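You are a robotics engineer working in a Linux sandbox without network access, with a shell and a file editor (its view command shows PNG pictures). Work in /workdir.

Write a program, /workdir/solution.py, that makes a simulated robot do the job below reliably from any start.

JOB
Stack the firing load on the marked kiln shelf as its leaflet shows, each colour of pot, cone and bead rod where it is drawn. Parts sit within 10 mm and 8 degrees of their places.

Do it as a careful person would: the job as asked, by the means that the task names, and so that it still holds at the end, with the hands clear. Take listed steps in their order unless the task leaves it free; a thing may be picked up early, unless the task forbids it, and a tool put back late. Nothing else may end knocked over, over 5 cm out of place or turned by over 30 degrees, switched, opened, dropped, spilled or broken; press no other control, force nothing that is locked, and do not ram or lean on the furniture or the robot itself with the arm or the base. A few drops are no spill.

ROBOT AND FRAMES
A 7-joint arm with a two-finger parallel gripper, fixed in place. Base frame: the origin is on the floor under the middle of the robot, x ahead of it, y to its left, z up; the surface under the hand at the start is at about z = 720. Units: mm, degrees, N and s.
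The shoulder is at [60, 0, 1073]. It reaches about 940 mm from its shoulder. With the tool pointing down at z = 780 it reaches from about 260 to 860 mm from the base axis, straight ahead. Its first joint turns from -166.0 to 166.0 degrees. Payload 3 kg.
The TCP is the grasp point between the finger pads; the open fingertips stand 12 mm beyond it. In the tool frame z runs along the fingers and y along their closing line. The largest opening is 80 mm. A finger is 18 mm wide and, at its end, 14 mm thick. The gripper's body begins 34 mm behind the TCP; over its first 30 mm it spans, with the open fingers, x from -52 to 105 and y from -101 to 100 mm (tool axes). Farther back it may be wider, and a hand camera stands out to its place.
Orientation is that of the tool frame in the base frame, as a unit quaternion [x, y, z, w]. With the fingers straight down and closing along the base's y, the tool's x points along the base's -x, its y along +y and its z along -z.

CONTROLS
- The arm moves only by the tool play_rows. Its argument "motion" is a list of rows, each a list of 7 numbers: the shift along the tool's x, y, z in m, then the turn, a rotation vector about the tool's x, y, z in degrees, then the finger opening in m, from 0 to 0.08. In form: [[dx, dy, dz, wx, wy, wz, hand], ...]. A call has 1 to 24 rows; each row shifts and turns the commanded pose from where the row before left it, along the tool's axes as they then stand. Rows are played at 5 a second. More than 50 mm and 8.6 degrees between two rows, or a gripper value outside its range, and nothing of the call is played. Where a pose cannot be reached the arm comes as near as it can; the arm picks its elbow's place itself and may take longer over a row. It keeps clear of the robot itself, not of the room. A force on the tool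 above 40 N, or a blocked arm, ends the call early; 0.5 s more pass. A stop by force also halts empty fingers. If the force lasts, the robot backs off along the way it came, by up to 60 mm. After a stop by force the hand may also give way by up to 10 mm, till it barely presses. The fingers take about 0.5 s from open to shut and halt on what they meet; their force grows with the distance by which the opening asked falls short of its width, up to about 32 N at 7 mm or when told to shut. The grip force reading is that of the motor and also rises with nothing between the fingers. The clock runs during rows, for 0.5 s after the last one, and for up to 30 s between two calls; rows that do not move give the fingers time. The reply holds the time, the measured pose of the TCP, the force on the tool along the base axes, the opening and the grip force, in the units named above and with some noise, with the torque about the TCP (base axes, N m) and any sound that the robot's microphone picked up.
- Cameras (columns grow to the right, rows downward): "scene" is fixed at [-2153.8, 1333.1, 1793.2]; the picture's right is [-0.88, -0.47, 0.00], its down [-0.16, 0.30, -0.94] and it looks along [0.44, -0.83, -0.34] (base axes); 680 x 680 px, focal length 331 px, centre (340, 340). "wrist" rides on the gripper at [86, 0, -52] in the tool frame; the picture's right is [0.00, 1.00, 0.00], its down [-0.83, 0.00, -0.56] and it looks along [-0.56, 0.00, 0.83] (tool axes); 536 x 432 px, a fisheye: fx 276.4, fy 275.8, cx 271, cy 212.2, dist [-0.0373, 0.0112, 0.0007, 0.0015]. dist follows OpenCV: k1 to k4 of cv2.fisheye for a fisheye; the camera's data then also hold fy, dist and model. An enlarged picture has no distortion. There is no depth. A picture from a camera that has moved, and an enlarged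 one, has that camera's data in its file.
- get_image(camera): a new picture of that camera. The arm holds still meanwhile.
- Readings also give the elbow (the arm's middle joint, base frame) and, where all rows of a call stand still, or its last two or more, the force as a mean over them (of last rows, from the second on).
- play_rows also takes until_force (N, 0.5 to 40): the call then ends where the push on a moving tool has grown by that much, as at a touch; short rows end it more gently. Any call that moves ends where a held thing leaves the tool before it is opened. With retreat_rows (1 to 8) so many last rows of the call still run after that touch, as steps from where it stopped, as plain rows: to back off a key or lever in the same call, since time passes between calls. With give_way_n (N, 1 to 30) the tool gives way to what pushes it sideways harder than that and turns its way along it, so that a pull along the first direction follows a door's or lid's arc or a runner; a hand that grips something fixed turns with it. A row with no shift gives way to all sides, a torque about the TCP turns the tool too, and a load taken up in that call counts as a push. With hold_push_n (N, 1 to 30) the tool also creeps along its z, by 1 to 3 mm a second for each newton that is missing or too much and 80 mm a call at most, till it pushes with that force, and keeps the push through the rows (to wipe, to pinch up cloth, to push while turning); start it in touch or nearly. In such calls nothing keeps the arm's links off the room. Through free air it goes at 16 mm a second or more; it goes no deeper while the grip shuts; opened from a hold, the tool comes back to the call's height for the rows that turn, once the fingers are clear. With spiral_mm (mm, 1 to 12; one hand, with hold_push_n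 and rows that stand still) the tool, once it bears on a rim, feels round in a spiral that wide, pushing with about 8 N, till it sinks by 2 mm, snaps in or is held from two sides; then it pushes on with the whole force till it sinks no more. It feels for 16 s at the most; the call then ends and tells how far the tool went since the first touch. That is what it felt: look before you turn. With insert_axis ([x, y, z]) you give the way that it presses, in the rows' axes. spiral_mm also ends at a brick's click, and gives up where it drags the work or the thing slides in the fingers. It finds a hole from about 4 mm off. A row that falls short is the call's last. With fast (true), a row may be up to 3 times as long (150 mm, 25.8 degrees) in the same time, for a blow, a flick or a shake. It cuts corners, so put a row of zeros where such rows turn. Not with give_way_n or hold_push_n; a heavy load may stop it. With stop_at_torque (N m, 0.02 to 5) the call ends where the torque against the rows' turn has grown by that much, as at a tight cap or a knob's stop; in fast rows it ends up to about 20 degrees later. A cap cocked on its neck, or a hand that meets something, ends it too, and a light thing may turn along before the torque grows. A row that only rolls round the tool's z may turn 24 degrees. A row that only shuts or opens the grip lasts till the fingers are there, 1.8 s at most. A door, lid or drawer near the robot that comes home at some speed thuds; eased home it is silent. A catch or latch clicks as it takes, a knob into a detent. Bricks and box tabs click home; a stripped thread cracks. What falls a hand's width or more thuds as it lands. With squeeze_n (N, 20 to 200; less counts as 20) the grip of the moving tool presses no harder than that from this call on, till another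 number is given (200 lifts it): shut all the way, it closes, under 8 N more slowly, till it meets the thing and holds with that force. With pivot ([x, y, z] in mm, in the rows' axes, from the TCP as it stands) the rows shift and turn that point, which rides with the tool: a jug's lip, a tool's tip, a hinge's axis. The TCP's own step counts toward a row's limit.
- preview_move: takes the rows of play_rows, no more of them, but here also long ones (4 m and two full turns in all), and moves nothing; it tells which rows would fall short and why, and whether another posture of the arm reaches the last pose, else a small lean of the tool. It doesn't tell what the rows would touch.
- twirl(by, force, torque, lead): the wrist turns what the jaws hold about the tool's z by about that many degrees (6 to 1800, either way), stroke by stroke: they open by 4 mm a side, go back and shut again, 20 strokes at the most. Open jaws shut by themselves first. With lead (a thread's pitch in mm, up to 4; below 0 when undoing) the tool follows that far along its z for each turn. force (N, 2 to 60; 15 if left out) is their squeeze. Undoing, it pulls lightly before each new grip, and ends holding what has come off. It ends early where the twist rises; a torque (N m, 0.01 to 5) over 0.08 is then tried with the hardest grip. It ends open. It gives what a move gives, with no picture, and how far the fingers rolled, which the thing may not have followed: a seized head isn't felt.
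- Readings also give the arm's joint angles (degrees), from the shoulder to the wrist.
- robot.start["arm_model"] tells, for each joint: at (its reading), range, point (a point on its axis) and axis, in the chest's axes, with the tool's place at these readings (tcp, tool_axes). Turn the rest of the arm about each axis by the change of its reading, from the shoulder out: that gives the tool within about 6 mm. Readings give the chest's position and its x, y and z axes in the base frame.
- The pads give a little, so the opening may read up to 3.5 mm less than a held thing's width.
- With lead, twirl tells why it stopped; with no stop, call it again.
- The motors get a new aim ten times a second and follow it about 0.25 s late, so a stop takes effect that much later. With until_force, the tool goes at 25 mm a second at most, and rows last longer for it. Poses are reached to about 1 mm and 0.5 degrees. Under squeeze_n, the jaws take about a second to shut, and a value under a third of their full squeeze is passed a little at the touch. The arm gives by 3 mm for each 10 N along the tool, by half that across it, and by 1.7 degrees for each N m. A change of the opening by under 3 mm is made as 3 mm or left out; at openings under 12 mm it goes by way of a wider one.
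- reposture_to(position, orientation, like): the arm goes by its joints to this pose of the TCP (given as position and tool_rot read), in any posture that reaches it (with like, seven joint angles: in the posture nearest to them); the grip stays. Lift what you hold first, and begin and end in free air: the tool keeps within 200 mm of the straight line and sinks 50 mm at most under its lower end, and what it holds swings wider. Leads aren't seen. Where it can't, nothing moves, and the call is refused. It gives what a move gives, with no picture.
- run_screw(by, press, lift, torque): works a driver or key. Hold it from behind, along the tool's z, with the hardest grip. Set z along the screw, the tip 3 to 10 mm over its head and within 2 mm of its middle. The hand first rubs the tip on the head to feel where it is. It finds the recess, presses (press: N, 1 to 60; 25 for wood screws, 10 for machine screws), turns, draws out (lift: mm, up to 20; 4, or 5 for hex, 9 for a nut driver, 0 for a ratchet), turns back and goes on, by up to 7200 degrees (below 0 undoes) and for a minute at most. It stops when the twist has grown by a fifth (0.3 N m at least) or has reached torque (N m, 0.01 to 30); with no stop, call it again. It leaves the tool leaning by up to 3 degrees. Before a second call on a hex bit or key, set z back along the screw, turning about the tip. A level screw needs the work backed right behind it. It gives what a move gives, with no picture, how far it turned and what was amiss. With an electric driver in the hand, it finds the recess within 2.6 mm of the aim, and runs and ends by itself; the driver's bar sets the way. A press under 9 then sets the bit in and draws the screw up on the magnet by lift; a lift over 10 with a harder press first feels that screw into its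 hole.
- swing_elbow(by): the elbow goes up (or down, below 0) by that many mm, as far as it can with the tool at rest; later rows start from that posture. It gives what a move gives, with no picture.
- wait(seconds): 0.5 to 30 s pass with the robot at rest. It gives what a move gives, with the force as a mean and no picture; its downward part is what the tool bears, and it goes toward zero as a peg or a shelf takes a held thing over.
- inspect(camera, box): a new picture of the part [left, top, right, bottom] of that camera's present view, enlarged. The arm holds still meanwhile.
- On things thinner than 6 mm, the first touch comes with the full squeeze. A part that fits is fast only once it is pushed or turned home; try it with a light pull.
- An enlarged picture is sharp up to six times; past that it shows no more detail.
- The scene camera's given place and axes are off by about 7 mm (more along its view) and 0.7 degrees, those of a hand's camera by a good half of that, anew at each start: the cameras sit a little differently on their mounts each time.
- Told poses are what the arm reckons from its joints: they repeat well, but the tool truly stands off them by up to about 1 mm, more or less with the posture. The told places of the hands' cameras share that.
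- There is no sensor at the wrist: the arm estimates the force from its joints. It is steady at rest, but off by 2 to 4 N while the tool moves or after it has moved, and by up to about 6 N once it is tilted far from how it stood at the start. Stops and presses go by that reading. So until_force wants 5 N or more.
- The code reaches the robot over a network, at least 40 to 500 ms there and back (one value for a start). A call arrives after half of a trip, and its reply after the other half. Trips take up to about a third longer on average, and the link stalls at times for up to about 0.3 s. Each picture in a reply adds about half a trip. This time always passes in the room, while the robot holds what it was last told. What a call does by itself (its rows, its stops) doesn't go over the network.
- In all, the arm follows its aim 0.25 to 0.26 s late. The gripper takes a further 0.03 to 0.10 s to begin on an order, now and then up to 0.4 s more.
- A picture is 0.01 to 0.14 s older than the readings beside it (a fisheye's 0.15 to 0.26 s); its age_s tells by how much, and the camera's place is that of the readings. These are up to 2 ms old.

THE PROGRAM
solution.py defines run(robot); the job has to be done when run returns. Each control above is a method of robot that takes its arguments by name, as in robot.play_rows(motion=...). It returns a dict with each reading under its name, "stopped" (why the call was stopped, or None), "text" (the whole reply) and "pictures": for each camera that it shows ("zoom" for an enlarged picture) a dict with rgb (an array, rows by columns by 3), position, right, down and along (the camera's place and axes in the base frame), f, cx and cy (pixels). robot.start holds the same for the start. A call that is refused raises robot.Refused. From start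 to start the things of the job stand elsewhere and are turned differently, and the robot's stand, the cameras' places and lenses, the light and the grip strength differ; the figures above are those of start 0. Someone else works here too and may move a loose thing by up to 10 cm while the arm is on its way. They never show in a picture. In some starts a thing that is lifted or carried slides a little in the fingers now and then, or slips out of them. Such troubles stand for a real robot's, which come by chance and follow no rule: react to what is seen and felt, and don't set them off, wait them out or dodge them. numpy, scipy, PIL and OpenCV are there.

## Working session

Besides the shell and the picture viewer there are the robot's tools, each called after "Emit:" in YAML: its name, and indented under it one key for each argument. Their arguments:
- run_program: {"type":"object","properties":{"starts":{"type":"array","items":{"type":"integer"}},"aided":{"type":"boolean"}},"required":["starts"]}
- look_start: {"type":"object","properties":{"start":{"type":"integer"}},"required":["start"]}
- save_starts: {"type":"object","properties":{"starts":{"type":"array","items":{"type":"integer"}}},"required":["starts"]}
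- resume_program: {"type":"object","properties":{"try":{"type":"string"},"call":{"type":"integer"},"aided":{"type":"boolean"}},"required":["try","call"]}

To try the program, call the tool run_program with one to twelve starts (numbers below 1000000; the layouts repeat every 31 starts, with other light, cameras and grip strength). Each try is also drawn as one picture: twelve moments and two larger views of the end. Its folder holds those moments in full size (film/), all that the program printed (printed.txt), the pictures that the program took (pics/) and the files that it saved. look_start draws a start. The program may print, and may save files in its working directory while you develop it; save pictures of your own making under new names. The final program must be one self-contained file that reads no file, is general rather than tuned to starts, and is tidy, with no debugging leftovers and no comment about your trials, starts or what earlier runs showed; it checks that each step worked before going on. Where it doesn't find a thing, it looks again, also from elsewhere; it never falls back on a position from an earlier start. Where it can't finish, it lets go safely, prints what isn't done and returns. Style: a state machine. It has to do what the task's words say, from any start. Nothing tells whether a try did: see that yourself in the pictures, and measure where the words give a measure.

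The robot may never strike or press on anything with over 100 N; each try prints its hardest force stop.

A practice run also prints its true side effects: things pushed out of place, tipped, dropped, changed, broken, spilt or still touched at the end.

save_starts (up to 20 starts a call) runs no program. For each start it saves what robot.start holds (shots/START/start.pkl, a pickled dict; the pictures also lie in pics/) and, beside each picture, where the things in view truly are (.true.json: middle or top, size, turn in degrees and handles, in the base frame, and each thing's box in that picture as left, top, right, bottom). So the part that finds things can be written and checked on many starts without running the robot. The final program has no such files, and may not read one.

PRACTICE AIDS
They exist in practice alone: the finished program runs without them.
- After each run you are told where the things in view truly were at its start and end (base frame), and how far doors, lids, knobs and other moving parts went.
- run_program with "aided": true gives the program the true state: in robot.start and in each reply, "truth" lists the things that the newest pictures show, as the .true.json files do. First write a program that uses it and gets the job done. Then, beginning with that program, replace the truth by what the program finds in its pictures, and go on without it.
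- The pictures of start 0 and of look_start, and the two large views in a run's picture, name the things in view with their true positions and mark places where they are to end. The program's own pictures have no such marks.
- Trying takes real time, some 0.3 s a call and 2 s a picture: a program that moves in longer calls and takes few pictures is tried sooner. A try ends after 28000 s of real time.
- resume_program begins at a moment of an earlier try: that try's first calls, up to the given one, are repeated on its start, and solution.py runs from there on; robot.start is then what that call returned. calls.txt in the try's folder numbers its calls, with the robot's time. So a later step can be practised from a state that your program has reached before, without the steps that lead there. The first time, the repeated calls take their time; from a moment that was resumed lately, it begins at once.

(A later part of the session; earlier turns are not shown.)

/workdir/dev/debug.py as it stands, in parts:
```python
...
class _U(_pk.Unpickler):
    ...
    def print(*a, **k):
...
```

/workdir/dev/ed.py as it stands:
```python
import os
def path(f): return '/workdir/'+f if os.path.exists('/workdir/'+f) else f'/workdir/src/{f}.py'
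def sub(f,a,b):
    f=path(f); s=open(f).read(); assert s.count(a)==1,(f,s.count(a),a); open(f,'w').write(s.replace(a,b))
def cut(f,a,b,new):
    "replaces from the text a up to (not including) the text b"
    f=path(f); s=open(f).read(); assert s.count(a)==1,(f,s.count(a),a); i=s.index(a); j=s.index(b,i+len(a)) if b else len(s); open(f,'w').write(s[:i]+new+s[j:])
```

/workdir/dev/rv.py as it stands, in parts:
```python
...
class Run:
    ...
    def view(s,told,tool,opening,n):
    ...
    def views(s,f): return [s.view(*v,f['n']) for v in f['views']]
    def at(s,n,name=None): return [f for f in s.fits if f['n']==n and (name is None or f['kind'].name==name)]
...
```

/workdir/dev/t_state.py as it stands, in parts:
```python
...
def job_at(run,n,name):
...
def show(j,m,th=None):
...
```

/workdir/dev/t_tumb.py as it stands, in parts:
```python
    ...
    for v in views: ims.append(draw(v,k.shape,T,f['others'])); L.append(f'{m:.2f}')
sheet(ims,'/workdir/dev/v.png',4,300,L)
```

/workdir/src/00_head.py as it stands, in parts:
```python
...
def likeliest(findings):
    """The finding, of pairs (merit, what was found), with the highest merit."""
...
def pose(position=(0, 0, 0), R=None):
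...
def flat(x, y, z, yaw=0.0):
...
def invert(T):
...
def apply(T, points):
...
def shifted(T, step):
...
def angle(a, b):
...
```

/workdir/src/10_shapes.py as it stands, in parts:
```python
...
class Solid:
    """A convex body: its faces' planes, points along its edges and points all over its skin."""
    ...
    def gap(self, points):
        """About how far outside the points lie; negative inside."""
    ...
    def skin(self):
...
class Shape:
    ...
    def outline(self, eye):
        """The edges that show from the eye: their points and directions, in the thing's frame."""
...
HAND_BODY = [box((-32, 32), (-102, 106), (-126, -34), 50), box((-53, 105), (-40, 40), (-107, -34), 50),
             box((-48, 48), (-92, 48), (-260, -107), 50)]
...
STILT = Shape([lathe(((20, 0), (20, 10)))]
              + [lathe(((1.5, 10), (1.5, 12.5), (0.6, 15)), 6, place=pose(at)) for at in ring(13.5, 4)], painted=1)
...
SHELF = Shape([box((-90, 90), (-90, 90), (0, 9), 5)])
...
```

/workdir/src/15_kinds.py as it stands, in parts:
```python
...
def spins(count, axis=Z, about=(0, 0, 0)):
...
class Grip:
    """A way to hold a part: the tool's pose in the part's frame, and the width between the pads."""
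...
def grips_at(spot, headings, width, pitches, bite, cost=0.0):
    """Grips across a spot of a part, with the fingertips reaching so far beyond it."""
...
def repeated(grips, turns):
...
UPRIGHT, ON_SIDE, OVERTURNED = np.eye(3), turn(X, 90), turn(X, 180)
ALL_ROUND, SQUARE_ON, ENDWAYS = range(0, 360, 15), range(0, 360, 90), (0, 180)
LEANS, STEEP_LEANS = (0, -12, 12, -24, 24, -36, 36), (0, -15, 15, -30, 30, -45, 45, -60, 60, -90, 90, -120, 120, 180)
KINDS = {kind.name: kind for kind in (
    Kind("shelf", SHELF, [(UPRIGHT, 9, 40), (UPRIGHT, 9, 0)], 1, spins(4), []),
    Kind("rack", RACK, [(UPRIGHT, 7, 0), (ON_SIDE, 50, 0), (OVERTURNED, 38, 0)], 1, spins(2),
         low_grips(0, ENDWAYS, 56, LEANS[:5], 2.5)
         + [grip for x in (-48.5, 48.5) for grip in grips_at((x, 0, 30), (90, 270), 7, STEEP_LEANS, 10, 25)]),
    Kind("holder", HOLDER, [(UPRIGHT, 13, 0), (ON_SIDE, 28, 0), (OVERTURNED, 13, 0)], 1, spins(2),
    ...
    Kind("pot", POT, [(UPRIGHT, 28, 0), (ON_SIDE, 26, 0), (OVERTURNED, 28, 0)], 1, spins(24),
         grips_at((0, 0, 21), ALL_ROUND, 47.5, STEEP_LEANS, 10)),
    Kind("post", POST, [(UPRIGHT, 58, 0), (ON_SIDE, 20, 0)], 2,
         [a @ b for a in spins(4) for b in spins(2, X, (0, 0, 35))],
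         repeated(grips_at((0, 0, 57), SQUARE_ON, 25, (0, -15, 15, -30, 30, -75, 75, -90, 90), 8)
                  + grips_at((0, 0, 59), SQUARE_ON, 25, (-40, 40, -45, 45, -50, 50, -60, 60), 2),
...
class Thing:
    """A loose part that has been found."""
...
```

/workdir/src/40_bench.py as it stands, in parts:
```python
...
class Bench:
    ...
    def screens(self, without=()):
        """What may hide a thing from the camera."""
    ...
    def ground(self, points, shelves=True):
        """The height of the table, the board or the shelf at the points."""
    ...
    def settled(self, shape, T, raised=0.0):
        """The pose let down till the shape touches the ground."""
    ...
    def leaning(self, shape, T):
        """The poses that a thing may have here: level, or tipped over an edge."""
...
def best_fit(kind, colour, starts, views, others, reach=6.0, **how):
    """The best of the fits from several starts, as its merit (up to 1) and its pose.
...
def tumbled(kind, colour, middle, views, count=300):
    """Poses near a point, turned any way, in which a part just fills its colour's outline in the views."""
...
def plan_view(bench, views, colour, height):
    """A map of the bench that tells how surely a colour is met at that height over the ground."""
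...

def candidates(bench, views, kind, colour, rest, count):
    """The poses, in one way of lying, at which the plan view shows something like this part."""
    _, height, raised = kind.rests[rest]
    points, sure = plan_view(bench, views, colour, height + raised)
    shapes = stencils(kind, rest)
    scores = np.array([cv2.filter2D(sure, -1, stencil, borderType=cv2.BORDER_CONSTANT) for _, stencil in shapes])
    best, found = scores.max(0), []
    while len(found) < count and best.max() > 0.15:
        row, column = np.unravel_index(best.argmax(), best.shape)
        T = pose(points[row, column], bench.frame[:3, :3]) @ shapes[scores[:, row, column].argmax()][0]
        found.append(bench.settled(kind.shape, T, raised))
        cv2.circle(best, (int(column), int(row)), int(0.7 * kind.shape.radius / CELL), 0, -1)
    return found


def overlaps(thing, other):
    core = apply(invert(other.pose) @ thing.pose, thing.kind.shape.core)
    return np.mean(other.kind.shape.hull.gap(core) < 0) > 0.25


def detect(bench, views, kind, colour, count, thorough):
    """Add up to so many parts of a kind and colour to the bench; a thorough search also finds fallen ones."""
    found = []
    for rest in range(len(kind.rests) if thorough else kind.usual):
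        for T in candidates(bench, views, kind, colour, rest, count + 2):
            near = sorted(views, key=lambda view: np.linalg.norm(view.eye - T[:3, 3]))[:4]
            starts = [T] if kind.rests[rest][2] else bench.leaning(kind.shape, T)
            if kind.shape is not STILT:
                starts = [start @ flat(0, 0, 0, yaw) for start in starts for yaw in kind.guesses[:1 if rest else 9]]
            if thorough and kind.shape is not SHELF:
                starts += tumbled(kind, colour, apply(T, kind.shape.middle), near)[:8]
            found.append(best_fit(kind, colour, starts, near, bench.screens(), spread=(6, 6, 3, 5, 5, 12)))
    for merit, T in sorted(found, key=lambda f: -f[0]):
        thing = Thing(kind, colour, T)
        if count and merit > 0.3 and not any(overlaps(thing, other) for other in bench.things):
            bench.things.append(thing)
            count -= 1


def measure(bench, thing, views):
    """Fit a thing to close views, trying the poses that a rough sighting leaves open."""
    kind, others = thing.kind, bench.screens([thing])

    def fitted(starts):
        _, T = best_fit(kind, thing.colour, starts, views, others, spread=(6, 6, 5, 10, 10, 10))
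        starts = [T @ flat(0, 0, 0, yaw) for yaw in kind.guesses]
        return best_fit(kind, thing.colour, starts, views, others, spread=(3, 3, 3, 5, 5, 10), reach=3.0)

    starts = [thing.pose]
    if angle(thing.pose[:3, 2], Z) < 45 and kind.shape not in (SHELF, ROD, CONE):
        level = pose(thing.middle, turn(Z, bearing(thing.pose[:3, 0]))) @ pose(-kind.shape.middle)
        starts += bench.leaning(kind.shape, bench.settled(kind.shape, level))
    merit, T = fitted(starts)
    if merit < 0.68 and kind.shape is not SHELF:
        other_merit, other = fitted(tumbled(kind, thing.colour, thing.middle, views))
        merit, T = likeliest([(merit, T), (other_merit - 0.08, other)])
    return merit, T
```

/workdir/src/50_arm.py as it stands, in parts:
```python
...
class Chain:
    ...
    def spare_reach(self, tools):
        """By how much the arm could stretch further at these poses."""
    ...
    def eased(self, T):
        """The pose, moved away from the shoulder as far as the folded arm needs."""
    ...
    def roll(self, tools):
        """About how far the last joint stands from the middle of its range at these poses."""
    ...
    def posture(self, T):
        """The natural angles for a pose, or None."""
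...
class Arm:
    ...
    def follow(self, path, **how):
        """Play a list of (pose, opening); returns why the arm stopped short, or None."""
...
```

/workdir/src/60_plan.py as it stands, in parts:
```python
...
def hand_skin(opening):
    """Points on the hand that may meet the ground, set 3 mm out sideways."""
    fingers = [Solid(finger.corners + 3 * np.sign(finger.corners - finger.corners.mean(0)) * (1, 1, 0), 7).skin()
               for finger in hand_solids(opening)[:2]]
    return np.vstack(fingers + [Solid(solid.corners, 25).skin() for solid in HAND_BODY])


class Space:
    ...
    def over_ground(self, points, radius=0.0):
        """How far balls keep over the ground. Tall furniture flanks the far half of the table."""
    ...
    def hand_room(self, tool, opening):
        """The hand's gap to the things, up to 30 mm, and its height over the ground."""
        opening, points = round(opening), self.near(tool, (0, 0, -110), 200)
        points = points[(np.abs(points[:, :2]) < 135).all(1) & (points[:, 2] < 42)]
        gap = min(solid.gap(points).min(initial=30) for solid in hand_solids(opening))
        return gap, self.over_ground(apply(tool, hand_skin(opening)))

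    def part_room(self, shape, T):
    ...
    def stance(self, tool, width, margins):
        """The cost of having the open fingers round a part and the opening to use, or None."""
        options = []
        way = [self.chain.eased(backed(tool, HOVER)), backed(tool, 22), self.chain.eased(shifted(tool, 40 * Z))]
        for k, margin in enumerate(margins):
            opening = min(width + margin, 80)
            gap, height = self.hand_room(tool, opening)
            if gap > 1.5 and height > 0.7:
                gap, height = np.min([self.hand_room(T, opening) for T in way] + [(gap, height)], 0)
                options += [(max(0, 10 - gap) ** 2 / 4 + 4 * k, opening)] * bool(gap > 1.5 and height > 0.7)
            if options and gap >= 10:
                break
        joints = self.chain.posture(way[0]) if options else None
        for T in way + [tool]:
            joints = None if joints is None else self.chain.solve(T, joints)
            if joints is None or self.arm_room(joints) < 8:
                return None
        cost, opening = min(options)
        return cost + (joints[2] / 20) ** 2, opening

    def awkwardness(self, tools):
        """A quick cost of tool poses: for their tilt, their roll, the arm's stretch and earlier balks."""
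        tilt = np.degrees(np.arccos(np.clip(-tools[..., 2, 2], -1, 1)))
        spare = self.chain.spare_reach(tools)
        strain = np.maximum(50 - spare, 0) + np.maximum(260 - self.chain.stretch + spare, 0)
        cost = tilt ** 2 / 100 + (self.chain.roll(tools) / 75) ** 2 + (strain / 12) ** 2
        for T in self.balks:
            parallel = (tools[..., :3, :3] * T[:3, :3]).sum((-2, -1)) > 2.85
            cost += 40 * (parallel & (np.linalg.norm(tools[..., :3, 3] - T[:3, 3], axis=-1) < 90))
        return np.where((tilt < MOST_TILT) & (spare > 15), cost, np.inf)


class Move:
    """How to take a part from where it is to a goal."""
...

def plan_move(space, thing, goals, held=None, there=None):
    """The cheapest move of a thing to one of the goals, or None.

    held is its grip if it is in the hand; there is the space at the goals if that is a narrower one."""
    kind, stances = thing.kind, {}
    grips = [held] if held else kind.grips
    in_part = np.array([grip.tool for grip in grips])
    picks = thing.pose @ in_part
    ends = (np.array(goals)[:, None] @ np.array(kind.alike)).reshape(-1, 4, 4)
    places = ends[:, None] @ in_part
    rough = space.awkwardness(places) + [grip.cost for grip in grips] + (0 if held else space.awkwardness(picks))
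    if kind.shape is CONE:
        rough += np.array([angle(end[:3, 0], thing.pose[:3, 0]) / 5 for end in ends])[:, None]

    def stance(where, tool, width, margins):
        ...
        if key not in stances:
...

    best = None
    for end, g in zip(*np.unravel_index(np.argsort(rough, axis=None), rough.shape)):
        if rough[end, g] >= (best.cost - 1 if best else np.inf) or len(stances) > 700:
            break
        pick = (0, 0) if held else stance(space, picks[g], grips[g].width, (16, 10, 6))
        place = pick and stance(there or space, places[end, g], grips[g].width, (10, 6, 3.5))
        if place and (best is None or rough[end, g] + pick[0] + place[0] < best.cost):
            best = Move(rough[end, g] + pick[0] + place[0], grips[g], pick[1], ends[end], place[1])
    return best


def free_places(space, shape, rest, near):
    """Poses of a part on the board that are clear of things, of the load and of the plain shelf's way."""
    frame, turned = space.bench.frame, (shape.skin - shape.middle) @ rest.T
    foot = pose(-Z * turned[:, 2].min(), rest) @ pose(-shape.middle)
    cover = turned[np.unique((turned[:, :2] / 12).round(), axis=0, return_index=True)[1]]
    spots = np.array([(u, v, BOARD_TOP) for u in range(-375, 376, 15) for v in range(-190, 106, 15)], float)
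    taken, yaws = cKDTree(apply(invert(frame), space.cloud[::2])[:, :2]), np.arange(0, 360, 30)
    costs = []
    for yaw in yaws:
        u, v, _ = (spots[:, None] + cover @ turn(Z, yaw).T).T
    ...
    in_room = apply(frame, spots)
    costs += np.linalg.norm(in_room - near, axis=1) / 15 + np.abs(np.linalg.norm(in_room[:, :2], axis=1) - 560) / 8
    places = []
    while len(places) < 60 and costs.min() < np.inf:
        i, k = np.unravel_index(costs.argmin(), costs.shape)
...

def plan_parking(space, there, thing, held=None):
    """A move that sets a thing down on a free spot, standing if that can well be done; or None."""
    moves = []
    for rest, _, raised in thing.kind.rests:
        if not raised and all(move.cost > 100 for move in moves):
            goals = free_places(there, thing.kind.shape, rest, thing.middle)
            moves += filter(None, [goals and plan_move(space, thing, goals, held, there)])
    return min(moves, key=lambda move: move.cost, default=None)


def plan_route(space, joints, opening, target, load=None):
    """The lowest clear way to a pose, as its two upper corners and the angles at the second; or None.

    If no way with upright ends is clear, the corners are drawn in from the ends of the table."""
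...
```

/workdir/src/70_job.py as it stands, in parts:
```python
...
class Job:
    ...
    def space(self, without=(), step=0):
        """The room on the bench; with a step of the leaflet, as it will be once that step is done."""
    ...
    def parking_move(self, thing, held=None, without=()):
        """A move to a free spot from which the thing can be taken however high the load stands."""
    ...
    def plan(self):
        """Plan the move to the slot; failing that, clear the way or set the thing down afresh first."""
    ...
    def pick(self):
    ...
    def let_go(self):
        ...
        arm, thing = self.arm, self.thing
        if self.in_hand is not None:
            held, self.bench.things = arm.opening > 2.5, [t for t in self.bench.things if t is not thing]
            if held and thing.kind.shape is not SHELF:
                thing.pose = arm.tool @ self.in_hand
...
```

```bash
cd /workdir/dev; export OMP_NUM_THREADS=1; cat > /tmp/e4.py <<'E'
import sys; sys.path.insert(0,'/workdir/dev')
from ed import *
sub('60_plan','''def free_places(space, shape, rest, near):
    """Poses of a part on the board that are clear of things, of the load and of the plain shelf's way."""
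    frame, turned = space.bench.frame, (shape.skin - shape.middle) @ rest.T
''','''def free_places(space, thing, rest):
    """Poses of a part on the board that are clear of things, of the load and of the plain shelf's way."""
    frame, shape = space.bench.frame, thing.kind.shape
    turned = (shape.skin - shape.middle) @ rest.T
    yaws = np.arange(0, 360 / sum(rest[2] @ same[:3, :3] @ rest[2] > 0.999 for same in thing.kind.alike), 30)
''')
sub('60_plan','''    taken, yaws = cKDTree(apply(invert(frame), space.cloud[::2])[:, :2]), np.arange(0, 360, 30)
    costs = []
''','''    taken, costs = cKDTree(apply(invert(frame), space.cloud[::2])[:, :2]), []
''')
sub('60_plan','''    costs += np.linalg.norm(in_room - near, axis=1) / 15 + np.abs(np.linalg.norm(in_room[:, :2], axis=1) - 560) / 8
''','''    costs += np.linalg.norm(in_room - thing.middle, axis=1) / 15 + np.abs(np.hypot(*in_room.T[:2]) - 560) / 8
''')
sub('60_plan','while len(places) < 60 and','while len(places) < 12 * len(yaws) and')
cut('60_plan','def plan_parking(','def plan_route(','''def plan_parking(space, there, thing, held=None):
    """A move that stands a thing on a free spot, or else lays it where it can be stood up from; or None."""
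    upright, *others = [rest for rest, _, raised in thing.kind.rests if not raised]
    standing = free_places(there, thing, upright)
    move = plan_move(space, thing, standing, held, there)
    if others and (move is None or move.cost > 100):
        lying = (T for T in free_places(there, thing, others[0])
                 if plan_move(there, Thing(thing.kind, thing.colour, T), standing))
        move = plan_move(space, thing, list(itertools.islice(lying, 8)), held, there) or move
    return move


''')
sub('60_plan','''    ends = (np.array(goals)[:, None] @ np.array(kind.alike)).reshape(-1, 4, 4)''','''    ends = (np.reshape(goals, (-1, 1, 4, 4)) @ np.array(kind.alike)).reshape(-1, 4, 4)''')
E
python3 /tmp/e4.py; python3 t_state.py 017_start44:332 017_start44:362 016_start3:338 2>&1 | tail; python3 - <<'E' 2>&1 | tail
from t_state import *
j=job_at('017_start44',332,'plan'); print(plan_move(j.space(),j.thing,[])); print(plan_move(j.space(),Thing(KINDS['cone'],'red',j.thing.pose),[]))
m=j.parking_move(j.thing); j.thing.pose=m.goal; j.parking=False; t0=time.time(); j.plan(); show(j,j.move); print(j.parking,time.time()-t0)
E
grep -n "" ../runs/017_start62/log.txt | grep -B5 -A3 "no clear" | cut -c1-150 | grep -v "stop \|held\|found"
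```

```text
cost 0.0 tilts 0 0 goal [-395.  -145.     3.5] tilt 90 yaw 90 open 41 35
1.7744011878967285
cost 0.1 tilts 0 0 goal [267.5   20.31   3.5 ] tilt 90 yaw 30 open 41 35
15.775853872299194
cost 40.5 tilts 45 45 goal [  75. -190.   61.] tilt 180 yaw -0 open 41 35
0.08942627906799316
None
None
cost 40.6 tilts 45 45 goal [  60. -145.   61.] tilt 180 yaw 30 open 41 35
True 0.5367233753204346
126:[352 489s] locate tan post (left)
127:     #358 post 1s2v m0.94 [-330.6 -140.4    3. ] t89.9 y60.1 err [ 1.5 -0.  -0.3] true 90 -30.0
128:     #358 post 3s2v m0.94 [-330.6 -140.4    3. ] t89.9 y60.1 err [ 1.5 -0.  -0.3] true 90 -30.0
129:     cost 11.4 tilts 15 15 roll -174 -10 open 41 35 park True
130:[358 498s] pick 
131:pick: there is no clear way to the part
132:[358 498s] recover 
133:[360 502s] survey 
--
137:     #384 post 3s2v m0.96 [-330.3 -140.4    3. ] t89.9 y60.1 err [ 1.5 -0.3 -0.2] true 90 -30.0
138:     cost 47.2 tilts 0 0 roll -174 -10 open 41 35 park True
139:[384 537s] pick 
140:     #389 post 1s1v m0.84 [-330.6 -140.5    3.3] t89.8 y60.0 err [1.3 0.1 0.1] true 90 -30.0
142:carry: there is no clear way to the part's place
143:[397 558s] recover 
145:[402 571s] survey 
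--
149:     #427 post 3s2v m0.93 [-329.4 -141.8    2.9] t90.0 y59.7 err [ 0.9 -0.1 -0.4] true 90 150.0
150:     cost 47.1 tilts 0 0 roll -173 12 open 41 35 park True
151:[427 610s] pick 
152:     #430 post 1s1v m0.85 [-329.9 -141.6    3.2] t90.1 y59.6 err [ 1.1  0.4 -0.2] true 90 150.0
154:carry: there is no clear way to the part's place
155:[438 628s] recover 
157:[445 649s] survey 
```

```bash
cd /workdir/dev; export OMP_NUM_THREADS=1; grep -n "" ../runs/017_start62/log.txt | sed -n '112,126p;160,185p' | cut -c1-150 | grep  "cost\|locate\|2v"; python3 t_route.py 017_start62 358 | cut -c1-200 | head -12; python3 t_state.py 017_start62:358 017_start62:384
```

```text
114:[321 449s] locate tan post (left)
115:     #327 post 1s2v m0.94 [-491.3  -13.2   -6.7] t89.9 y77.2 err [ 0.4 -0.1 -0. ] true 90 -13.0
116:     #327 post 3s2v m0.95 [-491.3  -13.2   -6.7] t89.9 y77.2 err [ 0.4 -0.1 -0. ] true 90 -13.0
117:     cost 0.0 tilts 0 0 roll 1 10 open 41 35 park True
126:[352 489s] locate tan post (left)
160:     #470 post 1s2v m0.93 [-245.6 -138.1    4.4] t81.8 y56.9 err [ 0.9 -0.3 -1. ] true 82 147.0
161:     #470 post 3s2v m0.93 [-245.6 -138.1    4.4] t81.8 y56.9 err [ 0.9 -0.3 -1. ] true 82 147.0
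162:     cost 13.2 tilts 10 0 roll -2 -5 open 41 35 park True
171:[494 725s] locate tan post (left)
172:     #500 post 1s2v m0.91 [ -46.2 -143.8    3.3] t90.1 y30.0 err [ 1.1 -0.5 -0.1] true 90 120.0
173:     #500 post 3s2v m0.91 [ -46.2 -143.8    3.3] t90.1 y30.0 err [ 1.1 -0.5 -0.1] true 90 120.0
174:     cost 47.4 tilts 30 60 roll -6 -53 open 41 35 park False
cost 11.4 tilts 15 15 goal [-325.  -175.     3.5] tilt 90 yaw -90 open 41 35
target [-266.89 -176.96   64.96] [-0.22  0.13 -0.97] [-0.84  0.48  0.26] now [-270.04 -161.61  159.55] base in bench [-140.02 -586.25 -738.65]
[ -40.16   20.95   38.07  156.94  -75.23   -0.72 -169.56] [ 22.5  -8.4  -3.3 158.8   2.7  29.  -65.4]
0.0 [266. 261. 256. 252. 247. 242. 238. 233. 228. 224. 219. 215. 210. 206. 202. 197. 193. 189. 185. 182. 178. 175. 171. 168. 165. 162. 159. 156. 154. 152. 149. 147. 146.
 144. 142. 141. 140.] [30. 30. 30. 30. 30. 30. 30. 30. 30. 30. 30. 30. 30. 30. 30. 30. 30. 30. 26. 22. 19. 19. 19. 15. 12. 12. 15. 19. 22. 25. 27. 30. 30. 30. 29. 27. 27.]
    [np.float64(27.3361999172389), np.float64(27.3361999172389), np.float64(27.3361999172389), np.float64(27.3361999172389)]
828.6502673421775 ik False True
858.6502673421775 ik False True
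888.6502673421775 ik False True
918.6502673421775 ik False True
958.6502673421775 ik False True
998.6502673421775 ik False True
cost 11.4 tilts 15 15 goal [-280.  -145.     3.5] tilt 90 yaw -90 open 41 35
3.4511542320251465
cost 7.2 tilts 0 0 goal [-280.  -145.     3.5] tilt 90 yaw -90 open 41 35
3.4697394371032715
```

```bash
cd /workdir/dev; export OMP_NUM_THREADS=1; cat > /tmp/e5.py <<'E'
import sys; sys.path.insert(0,'/workdir/dev')
from ed import *
sub('60_plan','''        joints = self.chain.posture(way[0]) if options else None
        for T in way + [tool]:
''','''        joints = self.chain.posture(way[0]) if options else None
        for T in [self.chain.eased(shifted(way[0], 80 * Z)), *way, tool]:
''')
sub('60_plan','''        cost = tilt ** 2 / 100 + (self.chain.roll(tools) / 75) ** 2 + (strain / 12) ** 2
''','''        roll = np.abs(self.chain.roll(tools))
        cost = (tilt / 10) ** 2 + (roll / 75) ** 2 + (np.maximum(roll - 145, 0) / 4) ** 2 + (strain / 12) ** 2
''')
E
python3 /tmp/e5.py; python3 t_state.py 017_start62:327 017_start62:358; for r in 3 34 76; do grep -A9 "DROP.*rod" ../runs/017_start$r/log.txt | cut -c1-200; done
```

```text
cost 0.0 tilts 0 0 goal [-395.  -145.     3.5] tilt 90 yaw 90 open 41 35
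1.5747950077056885
None
3.7354116439819336
DROP purple rod 1.0 [  0.   47.6 149.6]
carry: the purple rod has slipped out of the fingers
[713 1022s] recover 
[716 1026s] survey 
     found 16 
[735 1049s] survey 
     found 16 
[753 1078s] survey 
     found 16 
[771 1108s] survey 
DROP purple rod 1.0 [  0.   48.5 148.6]
carry: the purple rod has slipped out of the fingers
[693 1003s] recover 
[696 1007s] survey 
     found 16 
[715 1030s] survey 
     found 16 
[733 1062s] survey 
     found 16 
[751 1094s] survey 
DROP orange rod 1.0 [ -0.2  19.  148.7]
carry: the orange rod has slipped out of the fingers
[663 1082s] recover 
[666 1087s] survey 
     found 16 rod[315,-160,11]t1
[685 1114s] survey 
     found 16 rod[315,-161,12]t1
[703 1147s] survey 
     found 16 rod[316,-161,11]t1
[721 1183s] survey 
```

```bash
cd /workdir/dev; export OMP_NUM_THREADS=1; python3 - <<'E' 2>&1 | tail -40
from t_state import *
j=job_at('017_start62',358,'plan'); th=j.thing; k=th.kind; F=invert(j.bench.frame)
sp,there=j.space([th]),j.space([th],5)
print(apply(F,th.middle), (F@th.pose)[:3,2])
for g in k.grips:
    p=th.pose@g.tool
    if angle(p[:3,2],-Z)<62 and abs(p[2,1])<.2 and (sp.hand_room(p,41)[1]>0): print(round(angle(p[:3,2],-Z)),round(p[2,0],1),np.round(sp.hand_room(p,41),1),round(j.arm.chain.roll(p)),round(j.arm.chain.spare_reach(p)),sp.stance(p,25,(16,10,6)))
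E
```

```text
[-300.21 -157.78    3.07] [ 0.87 -0.5   0.  ]
15 -0.3 [-2.4  1.3] 6 425 None
0 0.0 [-0.1  0.6] 6 399 None
0 0.0 [9.5 0.5] 10 366 None
15 0.3 [19.2  1.3] -174 425 None
0 -0.0 [9.5 0.5] -170 366 None
0 -0.0 [29.6  0.6] -174 399 None
45 0.7 [-14.1   2.2] -174 445 None
40 0.6 [-11.7   2.9] -174 445 None
30 0.5 [-0.4  4.4] -174 443 None
```

```bash
cd /workdir/dev; export OMP_NUM_THREADS=1; cat > /tmp/e6.py <<'E'
import sys; sys.path.insert(0,'/workdir/dev')
from ed import *
sub('60_plan','''    """Points on the hand that may meet the ground, set 3 mm out sideways."""
''','''    """Points on the fingers, set 3 mm out sideways, and on the hand's body."""
''')
sub('60_plan','''    return np.vstack(fingers + [Solid(solid.corners, 25).skin() for solid in HAND_BODY])
''','''    return np.vstack(fingers), np.vstack([Solid(solid.corners, 25).skin() for solid in HAND_BODY])
''')
sub('60_plan','''"""The hand's gap to the things, up to 30 mm, and its height over the ground."""''','''"""The hand's gap to its surroundings, up to 30 mm, and the height of its fingers over the ground."""''')
sub('60_plan','''        return gap, self.over_ground(apply(tool, hand_skin(opening)))
''','''        fingers, body = (self.over_ground(apply(tool, skin)) for skin in hand_skin(opening))
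        return min(gap, body), fingers
''')
sub('60_plan','''        lying = (T for T in free_places(there, thing, others[0])
                 if plan_move(there, Thing(thing.kind, thing.colour, T), standing))
''','''        lying = (T for T in free_places(there, thing, others[0])
                 if plan_move(there, Thing(thing.kind, thing.colour, T), standing, most=80))
''')
sub('60_plan','def plan_move(space, thing, goals, held=None, there=None):','def plan_move(space, thing, goals, held=None, there=None, most=np.inf):')
sub('60_plan','''"""The cheapest move of a thing to one of the goals, or None.
''','''"""The cheapest move of a thing to one of the goals; None if there is none that costs less than most.
''')
sub('60_plan','''        if rough[end, g] >= (best.cost - 1 if best else np.inf) or len(stances) > 700:
''','''        if rough[end, g] >= most - 1 or len(stances) > 700:
''')
sub('60_plan','''        if place and (best is None or rough[end, g] + pick[0] + place[0] < best.cost):
            best = Move(rough[end, g] + pick[0] + place[0], grips[g], pick[1], ends[end], place[1])
''','''        if place and (cost := rough[end, g] + pick[0] + place[0]) < most:
            best, most = Move(cost, grips[g], pick[1], ends[end], place[1]), cost
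''')
cut('40_bench','def overlaps(','def measure(','''def overlaps(thing, other):
    """Whether a thing that seems to be seen takes up the room of another; little counts if they match in colour."""
    core, shape = apply(invert(other.pose) @ thing.pose, thing.kind.shape.core), other.kind.shape
    solids, most = ([shape.hull], 0.25) if thing.colour == other.colour else (shape.solids, 0.5)
    return np.any([solid.gap(core) < 0 for solid in solids], 0).mean() > most


def detect(bench, views, kind, colour, count, thorough):
    """Add up to so many parts of a kind and colour to the bench.

    A thorough search also finds those that have fallen over or lie on others."""
    searches = [(rest, raised) for rest, (_, _, raised) in enumerate(kind.rests)]
    found = []
    for rest, raised in searches + [(0, 18), (0, 32)] if thorough else searches[:kind.usual]:
        for T in candidates(bench, views, kind, colour, rest, raised, count + 2):
            near = sorted(views, key=lambda view: np.linalg.norm(view.eye - T[:3, 3]))[:4]
            starts = [T] if raised else bench.leaning(kind.shape, T)
            if kind.shape is not STILT:
                starts = [start @ flat(0, 0, 0, yaw) for start in starts for yaw in kind.guesses[:1 if rest else 9]]
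            if thorough and kind.shape is not SHELF:
                starts += tumbled(kind, colour, apply(T, kind.shape.middle), near)[:8]
            found.append(best_fit(kind, colour, starts, near, bench.screens(), spread=(6, 6, 3, 5, 5, 12)))
    for merit, T in sorted(found, key=lambda f: -f[0]):
        thing = Thing(kind, colour, T)
        if count and merit > 0.3 and not any(overlaps(thing, other) for other in bench.things):
            bench.things.append(thing)
            count -= 1


''')
sub('40_bench','''def candidates(bench, views, kind, colour, rest, count):
    """The poses, in one way of lying, at which the plan view shows something like this part."""
    _, height, raised = kind.rests[rest]
    points, sure = plan_view(bench, views, colour, height + raised)
''','''def candidates(bench, views, kind, colour, rest, raised, count):
    """The poses, in one way of lying, at which the plan view shows something like this part and nothing known."""
    points, sure = plan_view(bench, views, colour, kind.rests[rest][1] + raised)
''')
sub('40_bench','''        found.append(bench.settled(kind.shape, T, raised))
''','''        thing = Thing(kind, colour, bench.settled(kind.shape, T, raised))
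        if not any(overlaps(thing, other) for other in bench.things if other.colour == colour):
            found.append(thing.pose)
''')
E
python3 /tmp/e6.py; python3 t_state.py 017_start62:327 017_start44:332 017_start44:362 016_start3:338 017_start62:500; for r in 3 76 70; do ls ../runs/017_start$r/pics | grep wrist.png | cut -c1-3 | tail -56| head -9| tr '\n' ' '; grep -A2 "DROP.*rod" ../runs/017_start$r/log.txt | tail -1; done
```

```text
cost 0.0 tilts 0 0 goal [-395.  -145.     3.5] tilt 90 yaw 90 open 41 35
5.329592943191528
cost 0.0 tilts 0 0 goal [-395.  -145.     3.5] tilt 90 yaw 90 open 41 35
5.141897916793823
cost 0.1 tilts 0 0 goal [207.5   95.31   3.5 ] tilt 90 yaw 30 open 41 35
22.27393913269043
cost 41.0 tilts 40 50 goal [  75. -190.   61.] tilt 180 yaw -0 open 41 35
0.5417838096618652
cost 46.7 tilts 30 60 goal [-375. -145.   -9.] tilt 0 yaw 90 open 41 35
1.0015826225280762
573 576 775 778 781 784 787 790 793 [713 1022s] recover 
310 313 727 730 733 736 739 742 746 [663 1082s] recover 
454 457 647 650 653 656 659 662 666 [589 842s] recover 
```

```bash
cd /workdir/dev; export OMP_NUM_THREADS=1; (python3 t_sur.py 017_start3 713 recover 774 791 2>&1| tail -1; python3 t_sur.py 017_start76 663 recover 726 743 2>&1| tail -1) & (python3 t_sur.py 017_start70 589 recover 646 663 2>&1| tail -1;  python3 t_sur.py 017_start70 589 recover 663 682 2>&1| tail -1); wait; grep -n "" ../runs/017_start99/log.txt | sed -n '56,150p' | cut -c1-160 | grep -v "held\|stop \|1s1v m0.[89]\|\] pick\|\] set_down\|down dz" | head -48
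```

```text
16 s 16 ['purple rod[ 316. -161.   11.]t1']
19 s 17 []
16 s 16 ['purple rod[ 316. -161.   11.]t1']
14 s 17 ['purple rod[ 315. -160.   11.]t1']
56:     #175 pot 1s2v m0.90 [150.   78.7  -8.1] t0.2 y2.2 err [-0.2 -0.3  0.7] true 0 59.0
57:     cost 0.0 tilts 0 0 roll 4 -1 open 63.5 57.5 park False
61:DROP green pot 0.6 [92.  49.9 86.2]
62:carry: the green pot has slipped out of the fingers
63:[187 271s] recover 
64:[190 276s] survey 
65:     found 17 shelf[-255,15,37]t0 rack[-31,-170,13]t0 holder[118,-218,-2]t18 pot[140,58,12]t9 pot[424,40,1]t1 post[-360,-179,27]t0 post[-270,-185,27]t0 post[
66:[209 300s] locate clay stilt (right)
67:     #215 stilt 2s2v m0.85 [ 2.4 -0.3  0.4] t0.4 y-30.2 err [-0.5 -0.9  0.7] true 0 -165.0
68:     #215 stilt 6s2v m0.85 [ 2.4 -0.3  0.4] t0.4 y-30.2 err [-0.5 -0.9  0.7] true 0 -165.0
69:     cost 14.1 tilts 12 12 roll 4 -31 open 56 50 park False
71:     #218 stilt 1s1v m0.75 [ 2.5 -0.6  0.9] t0.3 y-30.1 err [-0.6 -1.2  1.2] true 0 -165.0
73:DROP clay stilt 0.0 [ 3.1 -0.3 40.8]
74:carry: the clay stilt has slipped out of the fingers
75:[227 341s] recover 
76:[230 346s] survey 
77:     found 17 shelf[-255,15,37]t0 rack[-31,-170,13]t0 holder[118,-219,-3]t17 pot[138,57,16]t8 pot[425,40,1]t1 post[-359,-178,28]t0 post[-269,-184,28]t1 post[
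78:[249 369s] locate clay stilt (right)
79:     #255 stilt 2s2v m0.84 [4.  0.8 0.6] t0.3 y-29.7 err [-0.6 -1.3  0.9] true 0 -165.0
80:     #255 stilt 6s2v m0.85 [4.  0.8 0.6] t0.4 y60.3 err [-0.6 -1.2  0.8] true 0 -165.0
81:     cost 20.0 tilts 12 12 roll 18 74 open 56 50 park False
86:     #269 stilt 1s1v m0.71 [56.2 32.1 40.9] t0.4 y0.3 err [1.5 0.  0.2] true 0 135.0
90:[279 425s] locate green pot (right)
91:     #285 pot 2s2v m0.41 [139.9  59.2   1.2] t7.4 y1.9 err [-0.1 -1.6  6.8] true 92 52.0
92:     #285 pot 1s2v m0.41 [140.8  59.2   0.8] t9.2 y-0.3 err [-0.4 -1.4  6.4] true 92 52.0
93:     #285 pot 20s2v m0.80 [120.1  54.5  15.2] t93.4 y95.5 err [-0.2 -0.6  0.9] true 92 52.0
94:     #285 pot 1s2v m0.80 [120.1  54.5  15.3] t93.4 y95.5 err [-0.2 -0.6  0.9] true 92 52.0
95:     cost 2.9 tilts 5 0 roll -77 12 open 63.5 57.5 park True
103:     #308 pot 1s1v m0.75 [211.   -6.8  14.4] t90.2 y0.1 err [ 0.1 -0.5  1.1] true 93 -47.0
104:[308 468s] locate green pot (right)
105:     #314 pot 1s2v m0.71 [210.9  -7.3  14.8] t93.2 y-2.9 err [-0.3 -0.7  0.6] true 93 -47.0
106:     #314 pot 1s2v m0.71 [210.9  -7.3  14.8] t93.2 y-2.9 err [-0.3 -0.7  0.6] true 93 -47.0
107:     cost 0.1 tilts 3 0 roll 11 10 open 63.5 57.5 park True
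115:     #336 pot 1s1v m0.77 [256.6  22.6  14.7] t90.1 y-0.4 err [-0.1 -0.8  1.5] true 92 -47.0
116:[336 509s] locate green pot (right)
117:     #342 pot 1s2v m0.67 [256.4  22.5  14.6] t92.4 y-2.7 err [-0.3 -0.8  0.6] true 92 -47.0
118:     #342 pot 1s2v m0.67 [256.4  22.5  14.6] t92.4 y-2.7 err [-0.3 -0.8  0.6] true 92 -47.0
119:     #342 pot 20s2v m0.75 [256.3 -16.1  12.3] t87.1 y-1.8 err [-0.7 -1.2  0. ] true 92 -47.0
120:     #342 pot 1s2v m0.75 [256.4 -16.1  12.3] t87.0 y-1.8 err [-0.7 -1.3  0.1] true 92 -47.0
121:     cost 0.1 tilts 3 0 roll 10 10 open 63.5 57.5 park True
129:     #365 pot 1s1v m0.75 [255.   22.7  14.5] t90.1 y-0.2 err [-0.1 -0.7  1.2] true 92 -47.0
130:[365 552s] locate green pot (right)
131:     #371 pot 1s2v m0.70 [254.9  22.9  14.7] t92.4 y-2.6 err [ 0.  -0.4  0.7] true 92 -47.0
132:     #371 pot 1s2v m0.70 [254.9  22.9  14.7] t92.4 y-2.5 err [ 0.  -0.4  0.7] true 92 -47.0
133:     cost 0.1 tilts 3 0 roll 10 10 open 63.5 57.5 park True
141:     #394 pot 1s1v m0.76 [255.7  22.6  14.5] t90.0 y-0.2 err [-0.7 -0.3  1.3] true 92 -47.0
142:[394 592s] locate green pot (right)
143:     #400 pot 1s2v m0.71 [255.5  23.   14.6] t92.3 y-2.7 err [-0.5  0.2  0.7] true 92 -47.0
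```

```bash
cd /workdir/dev; export OMP_NUM_THREADS=1; grep -n "" ../runs/017_start99/log.txt | sed -n '150,215p' | cut -c1-150 | grep -v "held\|1s1v m0.[89]\|\] pick\|down dz" | head -50; for r in 73 97; do grep -B4 -A7 "left the tool" ../runs/017_start$r/log.txt | cut -c1-130 | grep -v "found\|survey\|recover"| head -9; done
```

```text
151:     stop 416 stopped in row 8 z 755.5 F [0.1, -0.3, 1.4]
153:     #422 pot 1s1v m0.76 [254.6  22.7  14.6] t90.0 y-0.1 err [-0.4 -0.4  1.4] true 93 -47.0
154:[422 632s] locate green pot (right)
155:     #428 pot 1s2v m0.67 [254.5  22.3  14.8] t93.0 y-3.1 err [-0.7 -0.5  0.6] true 93 -47.0
156:     #428 pot 1s2v m0.67 [254.5  22.3  14.8] t93.0 y-3.1 err [-0.7 -0.5  0.6] true 93 -47.0
157:     #428 pot 20s2v m0.74 [254.3 -16.2  11.9] t86.5 y-2.1 err [-1.2 -0.9 -0.1] true 93 -47.0
158:     #428 pot 1s2v m0.73 [254.5 -16.3  12.2] t86.5 y-1.8 err [-1.2 -1.   0.1] true 93 -47.0
159:     cost 0.1 tilts 3 0 roll 10 10 open 63.5 57.5 park True
163:[438 659s] set_down 
165:     stop 444 stopped in row 8 z 755.3 F [-1.9, 0.1, 2.4]
167:     #450 pot 1s1v m0.77 [256.7  23.2  14.6] t90.1 y-0.2 err [-0.6 -0.5  1.4] true 92 -47.0
168:[450 674s] locate green pot (right)
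169:     #456 pot 1s2v m0.66 [256.5  22.7  14.7] t92.4 y-2.5 err [-1.  -0.8  0.7] true 92 -47.0
170:     #456 pot 1s2v m0.66 [256.5  22.7  14.7] t92.5 y-2.5 err [-1.  -0.8  0.7] true 92 -47.0
171:     #456 pot 20s2v m0.76 [256.5 -15.9  12.5] t87.1 y167.7 err [-1.5 -1.2  0.3] true 92 -47.0
172:     #456 pot 1s2v m0.76 [256.5 -15.9  12.5] t87.1 y167.7 err [-1.5 -1.2  0.3] true 92 -47.0
173:     cost 52.8 tilts 27 60 roll -170 104 open 63.5 57.5 park False
175:     #459 pot 1s1v m0.59 [257.1 -15.8  12.6] t86.9 y167.0 err [-1.1 -1.5  0.5] true 92 -47.0
177:[468 708s] set_down 
178:     #470 pot 1s1v m0.52 [55.9 31.  56.4] t0.5 y-150.2 err [ 1.3 -0.6  0.2] true 179 28.0
179:     #470 pot 35s1v m0.64 [51.3 29.3 56.9] t8.5 y-150.8 err [-0.4  0.2  0.5] true 179 28.0
180:[470 709s] replan 
181:     cost 28.2 tilts 60 51 roll 104 88 open 0 57.5 park False
182:[471 712s] set_down 
183:     #473 pot 1s1v m0.68 [54.2 29.6 54.4] t0.3 y-135.4 err [-0.8  0.6  0.2] true 170 44.0
184:     stop 477 stopped in row 4 z 778.1 F [0.4, 1.5, 0.0]
185:     #480 pot 1s1v m0.64 [53.5 29.7 44.9] t0.4 y-135.3 err [-1.3  0.2  0.7] true 170 44.0
186:     stop 484 stopped in row 4 z 778.1 F [0.4, 1.8, 0.1]
187:     #487 pot 1s1v m0.64 [54.  29.9 44.9] t0.3 y-135.2 err [-0.6  0.9  0.7] true 171 44.0
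188:     stop 491 stopped in row 4 z 778.1 F [-0.3, 0.9, 0.1]
189:     #494 pot 1s1v m0.62 [54.1 29.1 44. ] t0.4 y-135.5 err [-1.2  0.2  0.8] true 171 44.0
190:     stop 498 stopped in row 5 z 777.8 F [0.2, 0.4, -0.2]
191:set_down: the green pot does not go down to its place
192:[499 745s] recover 
193:     stop 500 stopped in row 1 z 778.0 F [-1.0, 1.5, -0.1]
194:[503 758s] survey 
195:     found 16 shelf[-255,15,37]t0 rack[-31,-170,13]t0 holder[118,-219,-3]t17 pot[59,34,30]t4 pot[424,41,1]t1 post[-359,-179,28]t0 post[-240,-136,2
196:[522 782s] survey 
197:     found 16 shelf[-255,15,37]t0 rack[-31,-170,13]t0 holder[118,-219,-3]t17 pot[58,33,22]t5 pot[424,41,1]t1 post[-359,-178,28]t0 post[-270,-185,2
198:[540 822s] survey 
199:     found 16 shelf[-255,15,37]t0 rack[-31,-170,13]t0 holder[118,-219,-2]t17 pot[58,34,29]t3 pot[425,40,0]t1 post[-359,-178,28]t0 post[-240,-136,2
200:[558 864s] survey 
201:     found 16 shelf[-255,15,37]t0 rack[-31,-170,13]t0 holder[118,-219,-3]t17 pot[59,34,29]t5 pot[424,41,1]t1 post[-358,-178,28]t0 post[-240,-136,2
202:[576 905s] survey 
203:     found 16 shelf[-255,15,37]t0 rack[-31,-170,13]t0 holder[118,-219,-3]t17 pot[58,33,22]t5 pot[424,41,1]t2 post[-360,-179,27]t0 post[-270,-184,2
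204:[594 947s] survey 
205:     found 16 shelf[-255,15,37]t0 rack[-31,-170,13]t0 holder[118,-219,-3]t17 pot[58,34,29]t4 pot[425,40,0]t1 post[-359,-178,28]t0 post[-269,-184,2
206:[612 988s] survey 
207:     found 16 shelf[-255,15,37]t0 rack[-31,-170,13]t0 holder[118,-219,-3]t17 pot[59,34,29]t4 pot[424,41,1]t1 post[-358,-178,27]t0 post[-240,-136,2
208:[630 1029s] finish 
     #301 post 3s2v m0.86 [-284.6 -192.2   -9.1] t0.1 y19.6 err [ 0.5 -1.2 -1. ] true 0 -115.0
     cost 0.3 tilts 0 0 roll -31 31 open 41 35 park False
[301 457s] pick 
     #304 post 1s1v m0.93 [-284.8 -192.1   -8.9] t0.2 y19.7 err [ 0.4 -1.  -0.8] true 0 -115.0
     stop 310 stopped in row 3: the held thing left the tool; the commanded pose is now the measured one z 830.0 F [0.5, -0.4, -2.
pick: the arm stopped: stopped in row 3: the held thing left the tool; the commanded pose is now the measured one
[332 500s] locate tan post (right)
     #338 post 2s2v m0.91 [-284.8 -192.3   -9.2] t0.1 y109.8 err [ 0.3 -1.1 -1. ] true 0 -115.0
     #338 post 3s2v m0.91 [-284.8 -192.3   -9.2] t0.1 y109.8 err [ 0.3 -1.1 -1. ] true 0 -115.0
     #407 rack 1s2v m0.78 [ 172.1 -179.1   -8.3] t0.3 y120.0 err [ 0.2 -1.1  0.3] true 0 -105.0
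     cost 0.5 tilts 0 0 roll -16 -50 open 72 66 park False
[407 707s] pick 
     #410 rack 1s1v m0.78 [ 172.2 -178.9   -8.2] t0.2 y120.0 err [ 0.4 -1.1  0.5] true 0 -105.0
     stop 416 stopped in row 3: the held thing left the tool; the commanded pose is now the measured one z 785.7 F [0.5, 0.3, 2.4]
pick: the arm stopped: stopped in row 3: the held thing left the tool; the commanded pose is now the measured one
     stop 420 stopped in row 1 z 741.9 F [0.0, -1.5, 2.6]
[442 768s] locate tan rack (back)
     #448 rack 5s2v m0.80 [ 173.7 -178.    -8.3] t0.2 y120.8 err [ 0.2 -1.5  0.3] true 0 -104.0
```

```bash
cd /workdir/dev; export OMP_NUM_THREADS=1; cat > /tmp/e7.py <<'E'
import sys; sys.path.insert(0,'/workdir/dev')
from ed import *
sub('40_bench','''    starts = [thing.pose]
    if angle(thing.pose[:3, 2], Z) < 45''','''    def evidence(found):
        return found[0] * sum(len(kind.shape.outline(apply(invert(found[1]), view.eye))[0]) for view in views) ** 0.4

    starts = [thing.pose]
    if angle(thing.pose[:3, 2], Z) < 45''')
sub('40_bench','''    if merit < 0.68 and kind.shape is not SHELF:
        other_merit, other = fitted(tumbled(kind, thing.colour, thing.middle, views))
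        merit, T = likeliest([(merit, T), (other_merit - 0.08, other)])
    return merit, T
''','''    if merit < 0.66 and kind.shape is not SHELF:
        other = fitted(tumbled(kind, thing.colour, thing.middle, views))
        merit, T = other if other[0] > merit + 0.08 else (merit, T)
    if angle(T[:3, 2], Z) > 45 and kind.name in ("pot", "holder", "stilt"):
        merit, T = max((fitted([T @ way_up]) for way_up in spins(2, X, kind.shape.middle)), key=evidence)
    return merit, T
''')
sub('15_kinds','''         grips_at((0, 0, 21), ALL_ROUND, 47.5, STEEP_LEANS, 10)),
''','''         grips_at((0, 0, 21), ALL_ROUND, 47.5, STEEP_LEANS, 10)
         + grips_at((0, 0, 30), ALL_ROUND, 48, (-33, 33, -38, 38), 3, 15)
         + repeated([Grip(pose((0, 0, 19), ON_SIDE) @ pose((0, 0, -10)), 38, 30)], spins(24) + spins(2, X, (0, 0, 19)))),
''')
sub('70_job','''        if self.in_hand is not None:
            held, self''','''        if self.in_hand is not None:
            arm.follow([(arm.tool, 0)] * 3)
            held, self''')
E
python3 /tmp/e7.py; python3 - <<'E' 2>&1 | tail -30
from t_state import *
for run,ns in (('017_start99',(285,314,342,371,428,456)),('016_start39',(225,251))):
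    r=Run(run)
    for n in ns:
        f=r.at(n)[0]; views=r.views(f); k=f['kind']; out=[]
        T=r.at(n)[-1]['T'] if run=='017_start99' else best_fit(k,f['colour'],tumbled(k,f['colour'],apply(f['T'],k.shape.middle),views),views,f['others'])[1]
        for w in spins(2,X,k.shape.middle):
            m,P=best_fit(k,f['colour'],[T@w],views,f['others'],spread=(3,3,3,5,5,10),reach=3.); c=sum(len(k.shape.outline(apply(invert(P),v.eye))[0]) for v in views)
            out.append(f"tilt {angle(P[:3,2],Z):.0f} m {m:.2f} n {c} ev {m*c**.4:.2f}")
        print(run,n,sorted(out))
E
```

```text
017_start99 285 ['tilt 86 m 0.62 n 190 ev 5.04', 'tilt 93 m 0.80 n 190 ev 6.51']
017_start99 314 ['tilt 86 m 0.73 n 138 ev 5.23', 'tilt 93 m 0.71 n 204 ev 5.93']
017_start99 342 ['tilt 87 m 0.75 n 154 ev 5.62', 'tilt 92 m 0.67 n 224 ev 5.85']
017_start99 371 ['tilt 87 m 0.74 n 153 ev 5.54', 'tilt 92 m 0.71 n 223 ev 6.16']
017_start99 428 ['tilt 87 m 0.72 n 153 ev 5.42', 'tilt 93 m 0.69 n 212 ev 5.85']
017_start99 456 ['tilt 87 m 0.76 n 154 ev 5.73', 'tilt 92 m 0.66 n 222 ev 5.72']
016_start39 225 ['tilt 87 m 0.61 n 157 ev 4.64', 'tilt 93 m 0.79 n 172 ev 6.21']
016_start39 251 ['tilt 87 m 0.69 n 136 ev 4.93', 'tilt 92 m 0.76 n 173 ev 5.99']
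```

```bash
cd /workdir/dev; export OMP_NUM_THREADS=1; cat > /tmp/e7.py <<'E'
import sys; sys.path.insert(0,'/workdir/dev')
from ed import *
sub('40_bench','''for view in views) ** 0.4''','''for view in views) ** 0.65''')
sub('15_kinds','''         + repeated([Grip(pose((0, 0, 19), ON_SIDE) @ pose((0, 0, -10)), 38, 30)], spins(24) + spins(2, X, (0, 0, 19)))),
''','''         + repeated([Grip(pose((0, 18, 19), ON_SIDE) @ same, 38, 30) for same in spins(2)], spins(24))),
''')
E
python3 /tmp/e7.py; python3 t_state.py 017_start99:285 017_start99:314 017_start99:371; python3 - <<'E' 2>&1 | tail
from t_state import *
r=Run('017_start77'); n=min(k[0] for k in r.d['states'] if k[1]=='plan' and k[0]>160); j=job_at('017_start77',n,'plan'); F=invert(j.bench.frame); print(n,apply(F,j.thing.middle),(F@j.thing.pose)[:3,2])
t0=time.time()
try: j.plan(); show(j,j.move)
except Trouble as e: print(e)
print(time.time()-t0)
E
```

```text
Still running in the background as job /tmp/bash_jobs.1000/96c8535f8e06 (pid 7048).
```

```bash
kill -- -$(cat /tmp/bash_jobs.1000/96c8535f8e06/pid); cat /tmp/bash_jobs.1000/96c8535f8e06/stdout; cd /workdir/dev; export OMP_NUM_THREADS=1; timeout 200 python3 - <<'E' 2>&1 | tail -40
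from t_state import *
j=job_at('017_start99',314,'plan'); th=j.thing; k=th.kind; F=invert(j.bench.frame)
sp,there=j.space([th]),j.space([th],5); print(len(k.grips))
t0=time.time(); st=free_places(there,th,UPRIGHT); print(len(st),time.time()-t0,[apply(F,g[:3,3]).round()[:2].tolist() for g in st])
t0=time.time(); show(j,plan_move(sp,th,st,None,there)); print(time.time()-t0)
for g in k.grips:
    p=th.pose@g.tool
    if g.cost==15 and angle(p[:3,2],-Z)<62 and abs(p[2,1])<.14:
        print(round(angle(p[:3,2],-Z)),round(p[2,0],1),np.round(sp.hand_room(p,58),1),round(j.arm.chain.roll(p)),round(j.arm.chain.spare_reach(p)),sp.stance(p,48,(16,10,6)), np.round(there.hand_room(st[0]@g.tool,54),1))
E
```

```text
480
12 0.021517038345336914 [[180.0, -70.0], [210.0, -25.0], [165.0, 5.0], [255.0, 5.0], [210.0, 35.0], [300.0, -25.0], [165.0, 65.0], [150.0, -115.0], [255.0, 65.0], [300.0, 35.0], [195.0, -145.0], [360.0, -25.0]]
None
0.3394792079925537
60 -0.9 [-48.2   9.5] 10 313 None [ 8.9 20.9]
55 -0.8 [-40.1   9.9] 10 314 None [10.7 20.2]
60 0.9 [-5.9  9.5] -170 313 None [ 8.9 20.9]
55 0.8 [-2.5  9.9] -170 314 None [-0.8 20.2]
```

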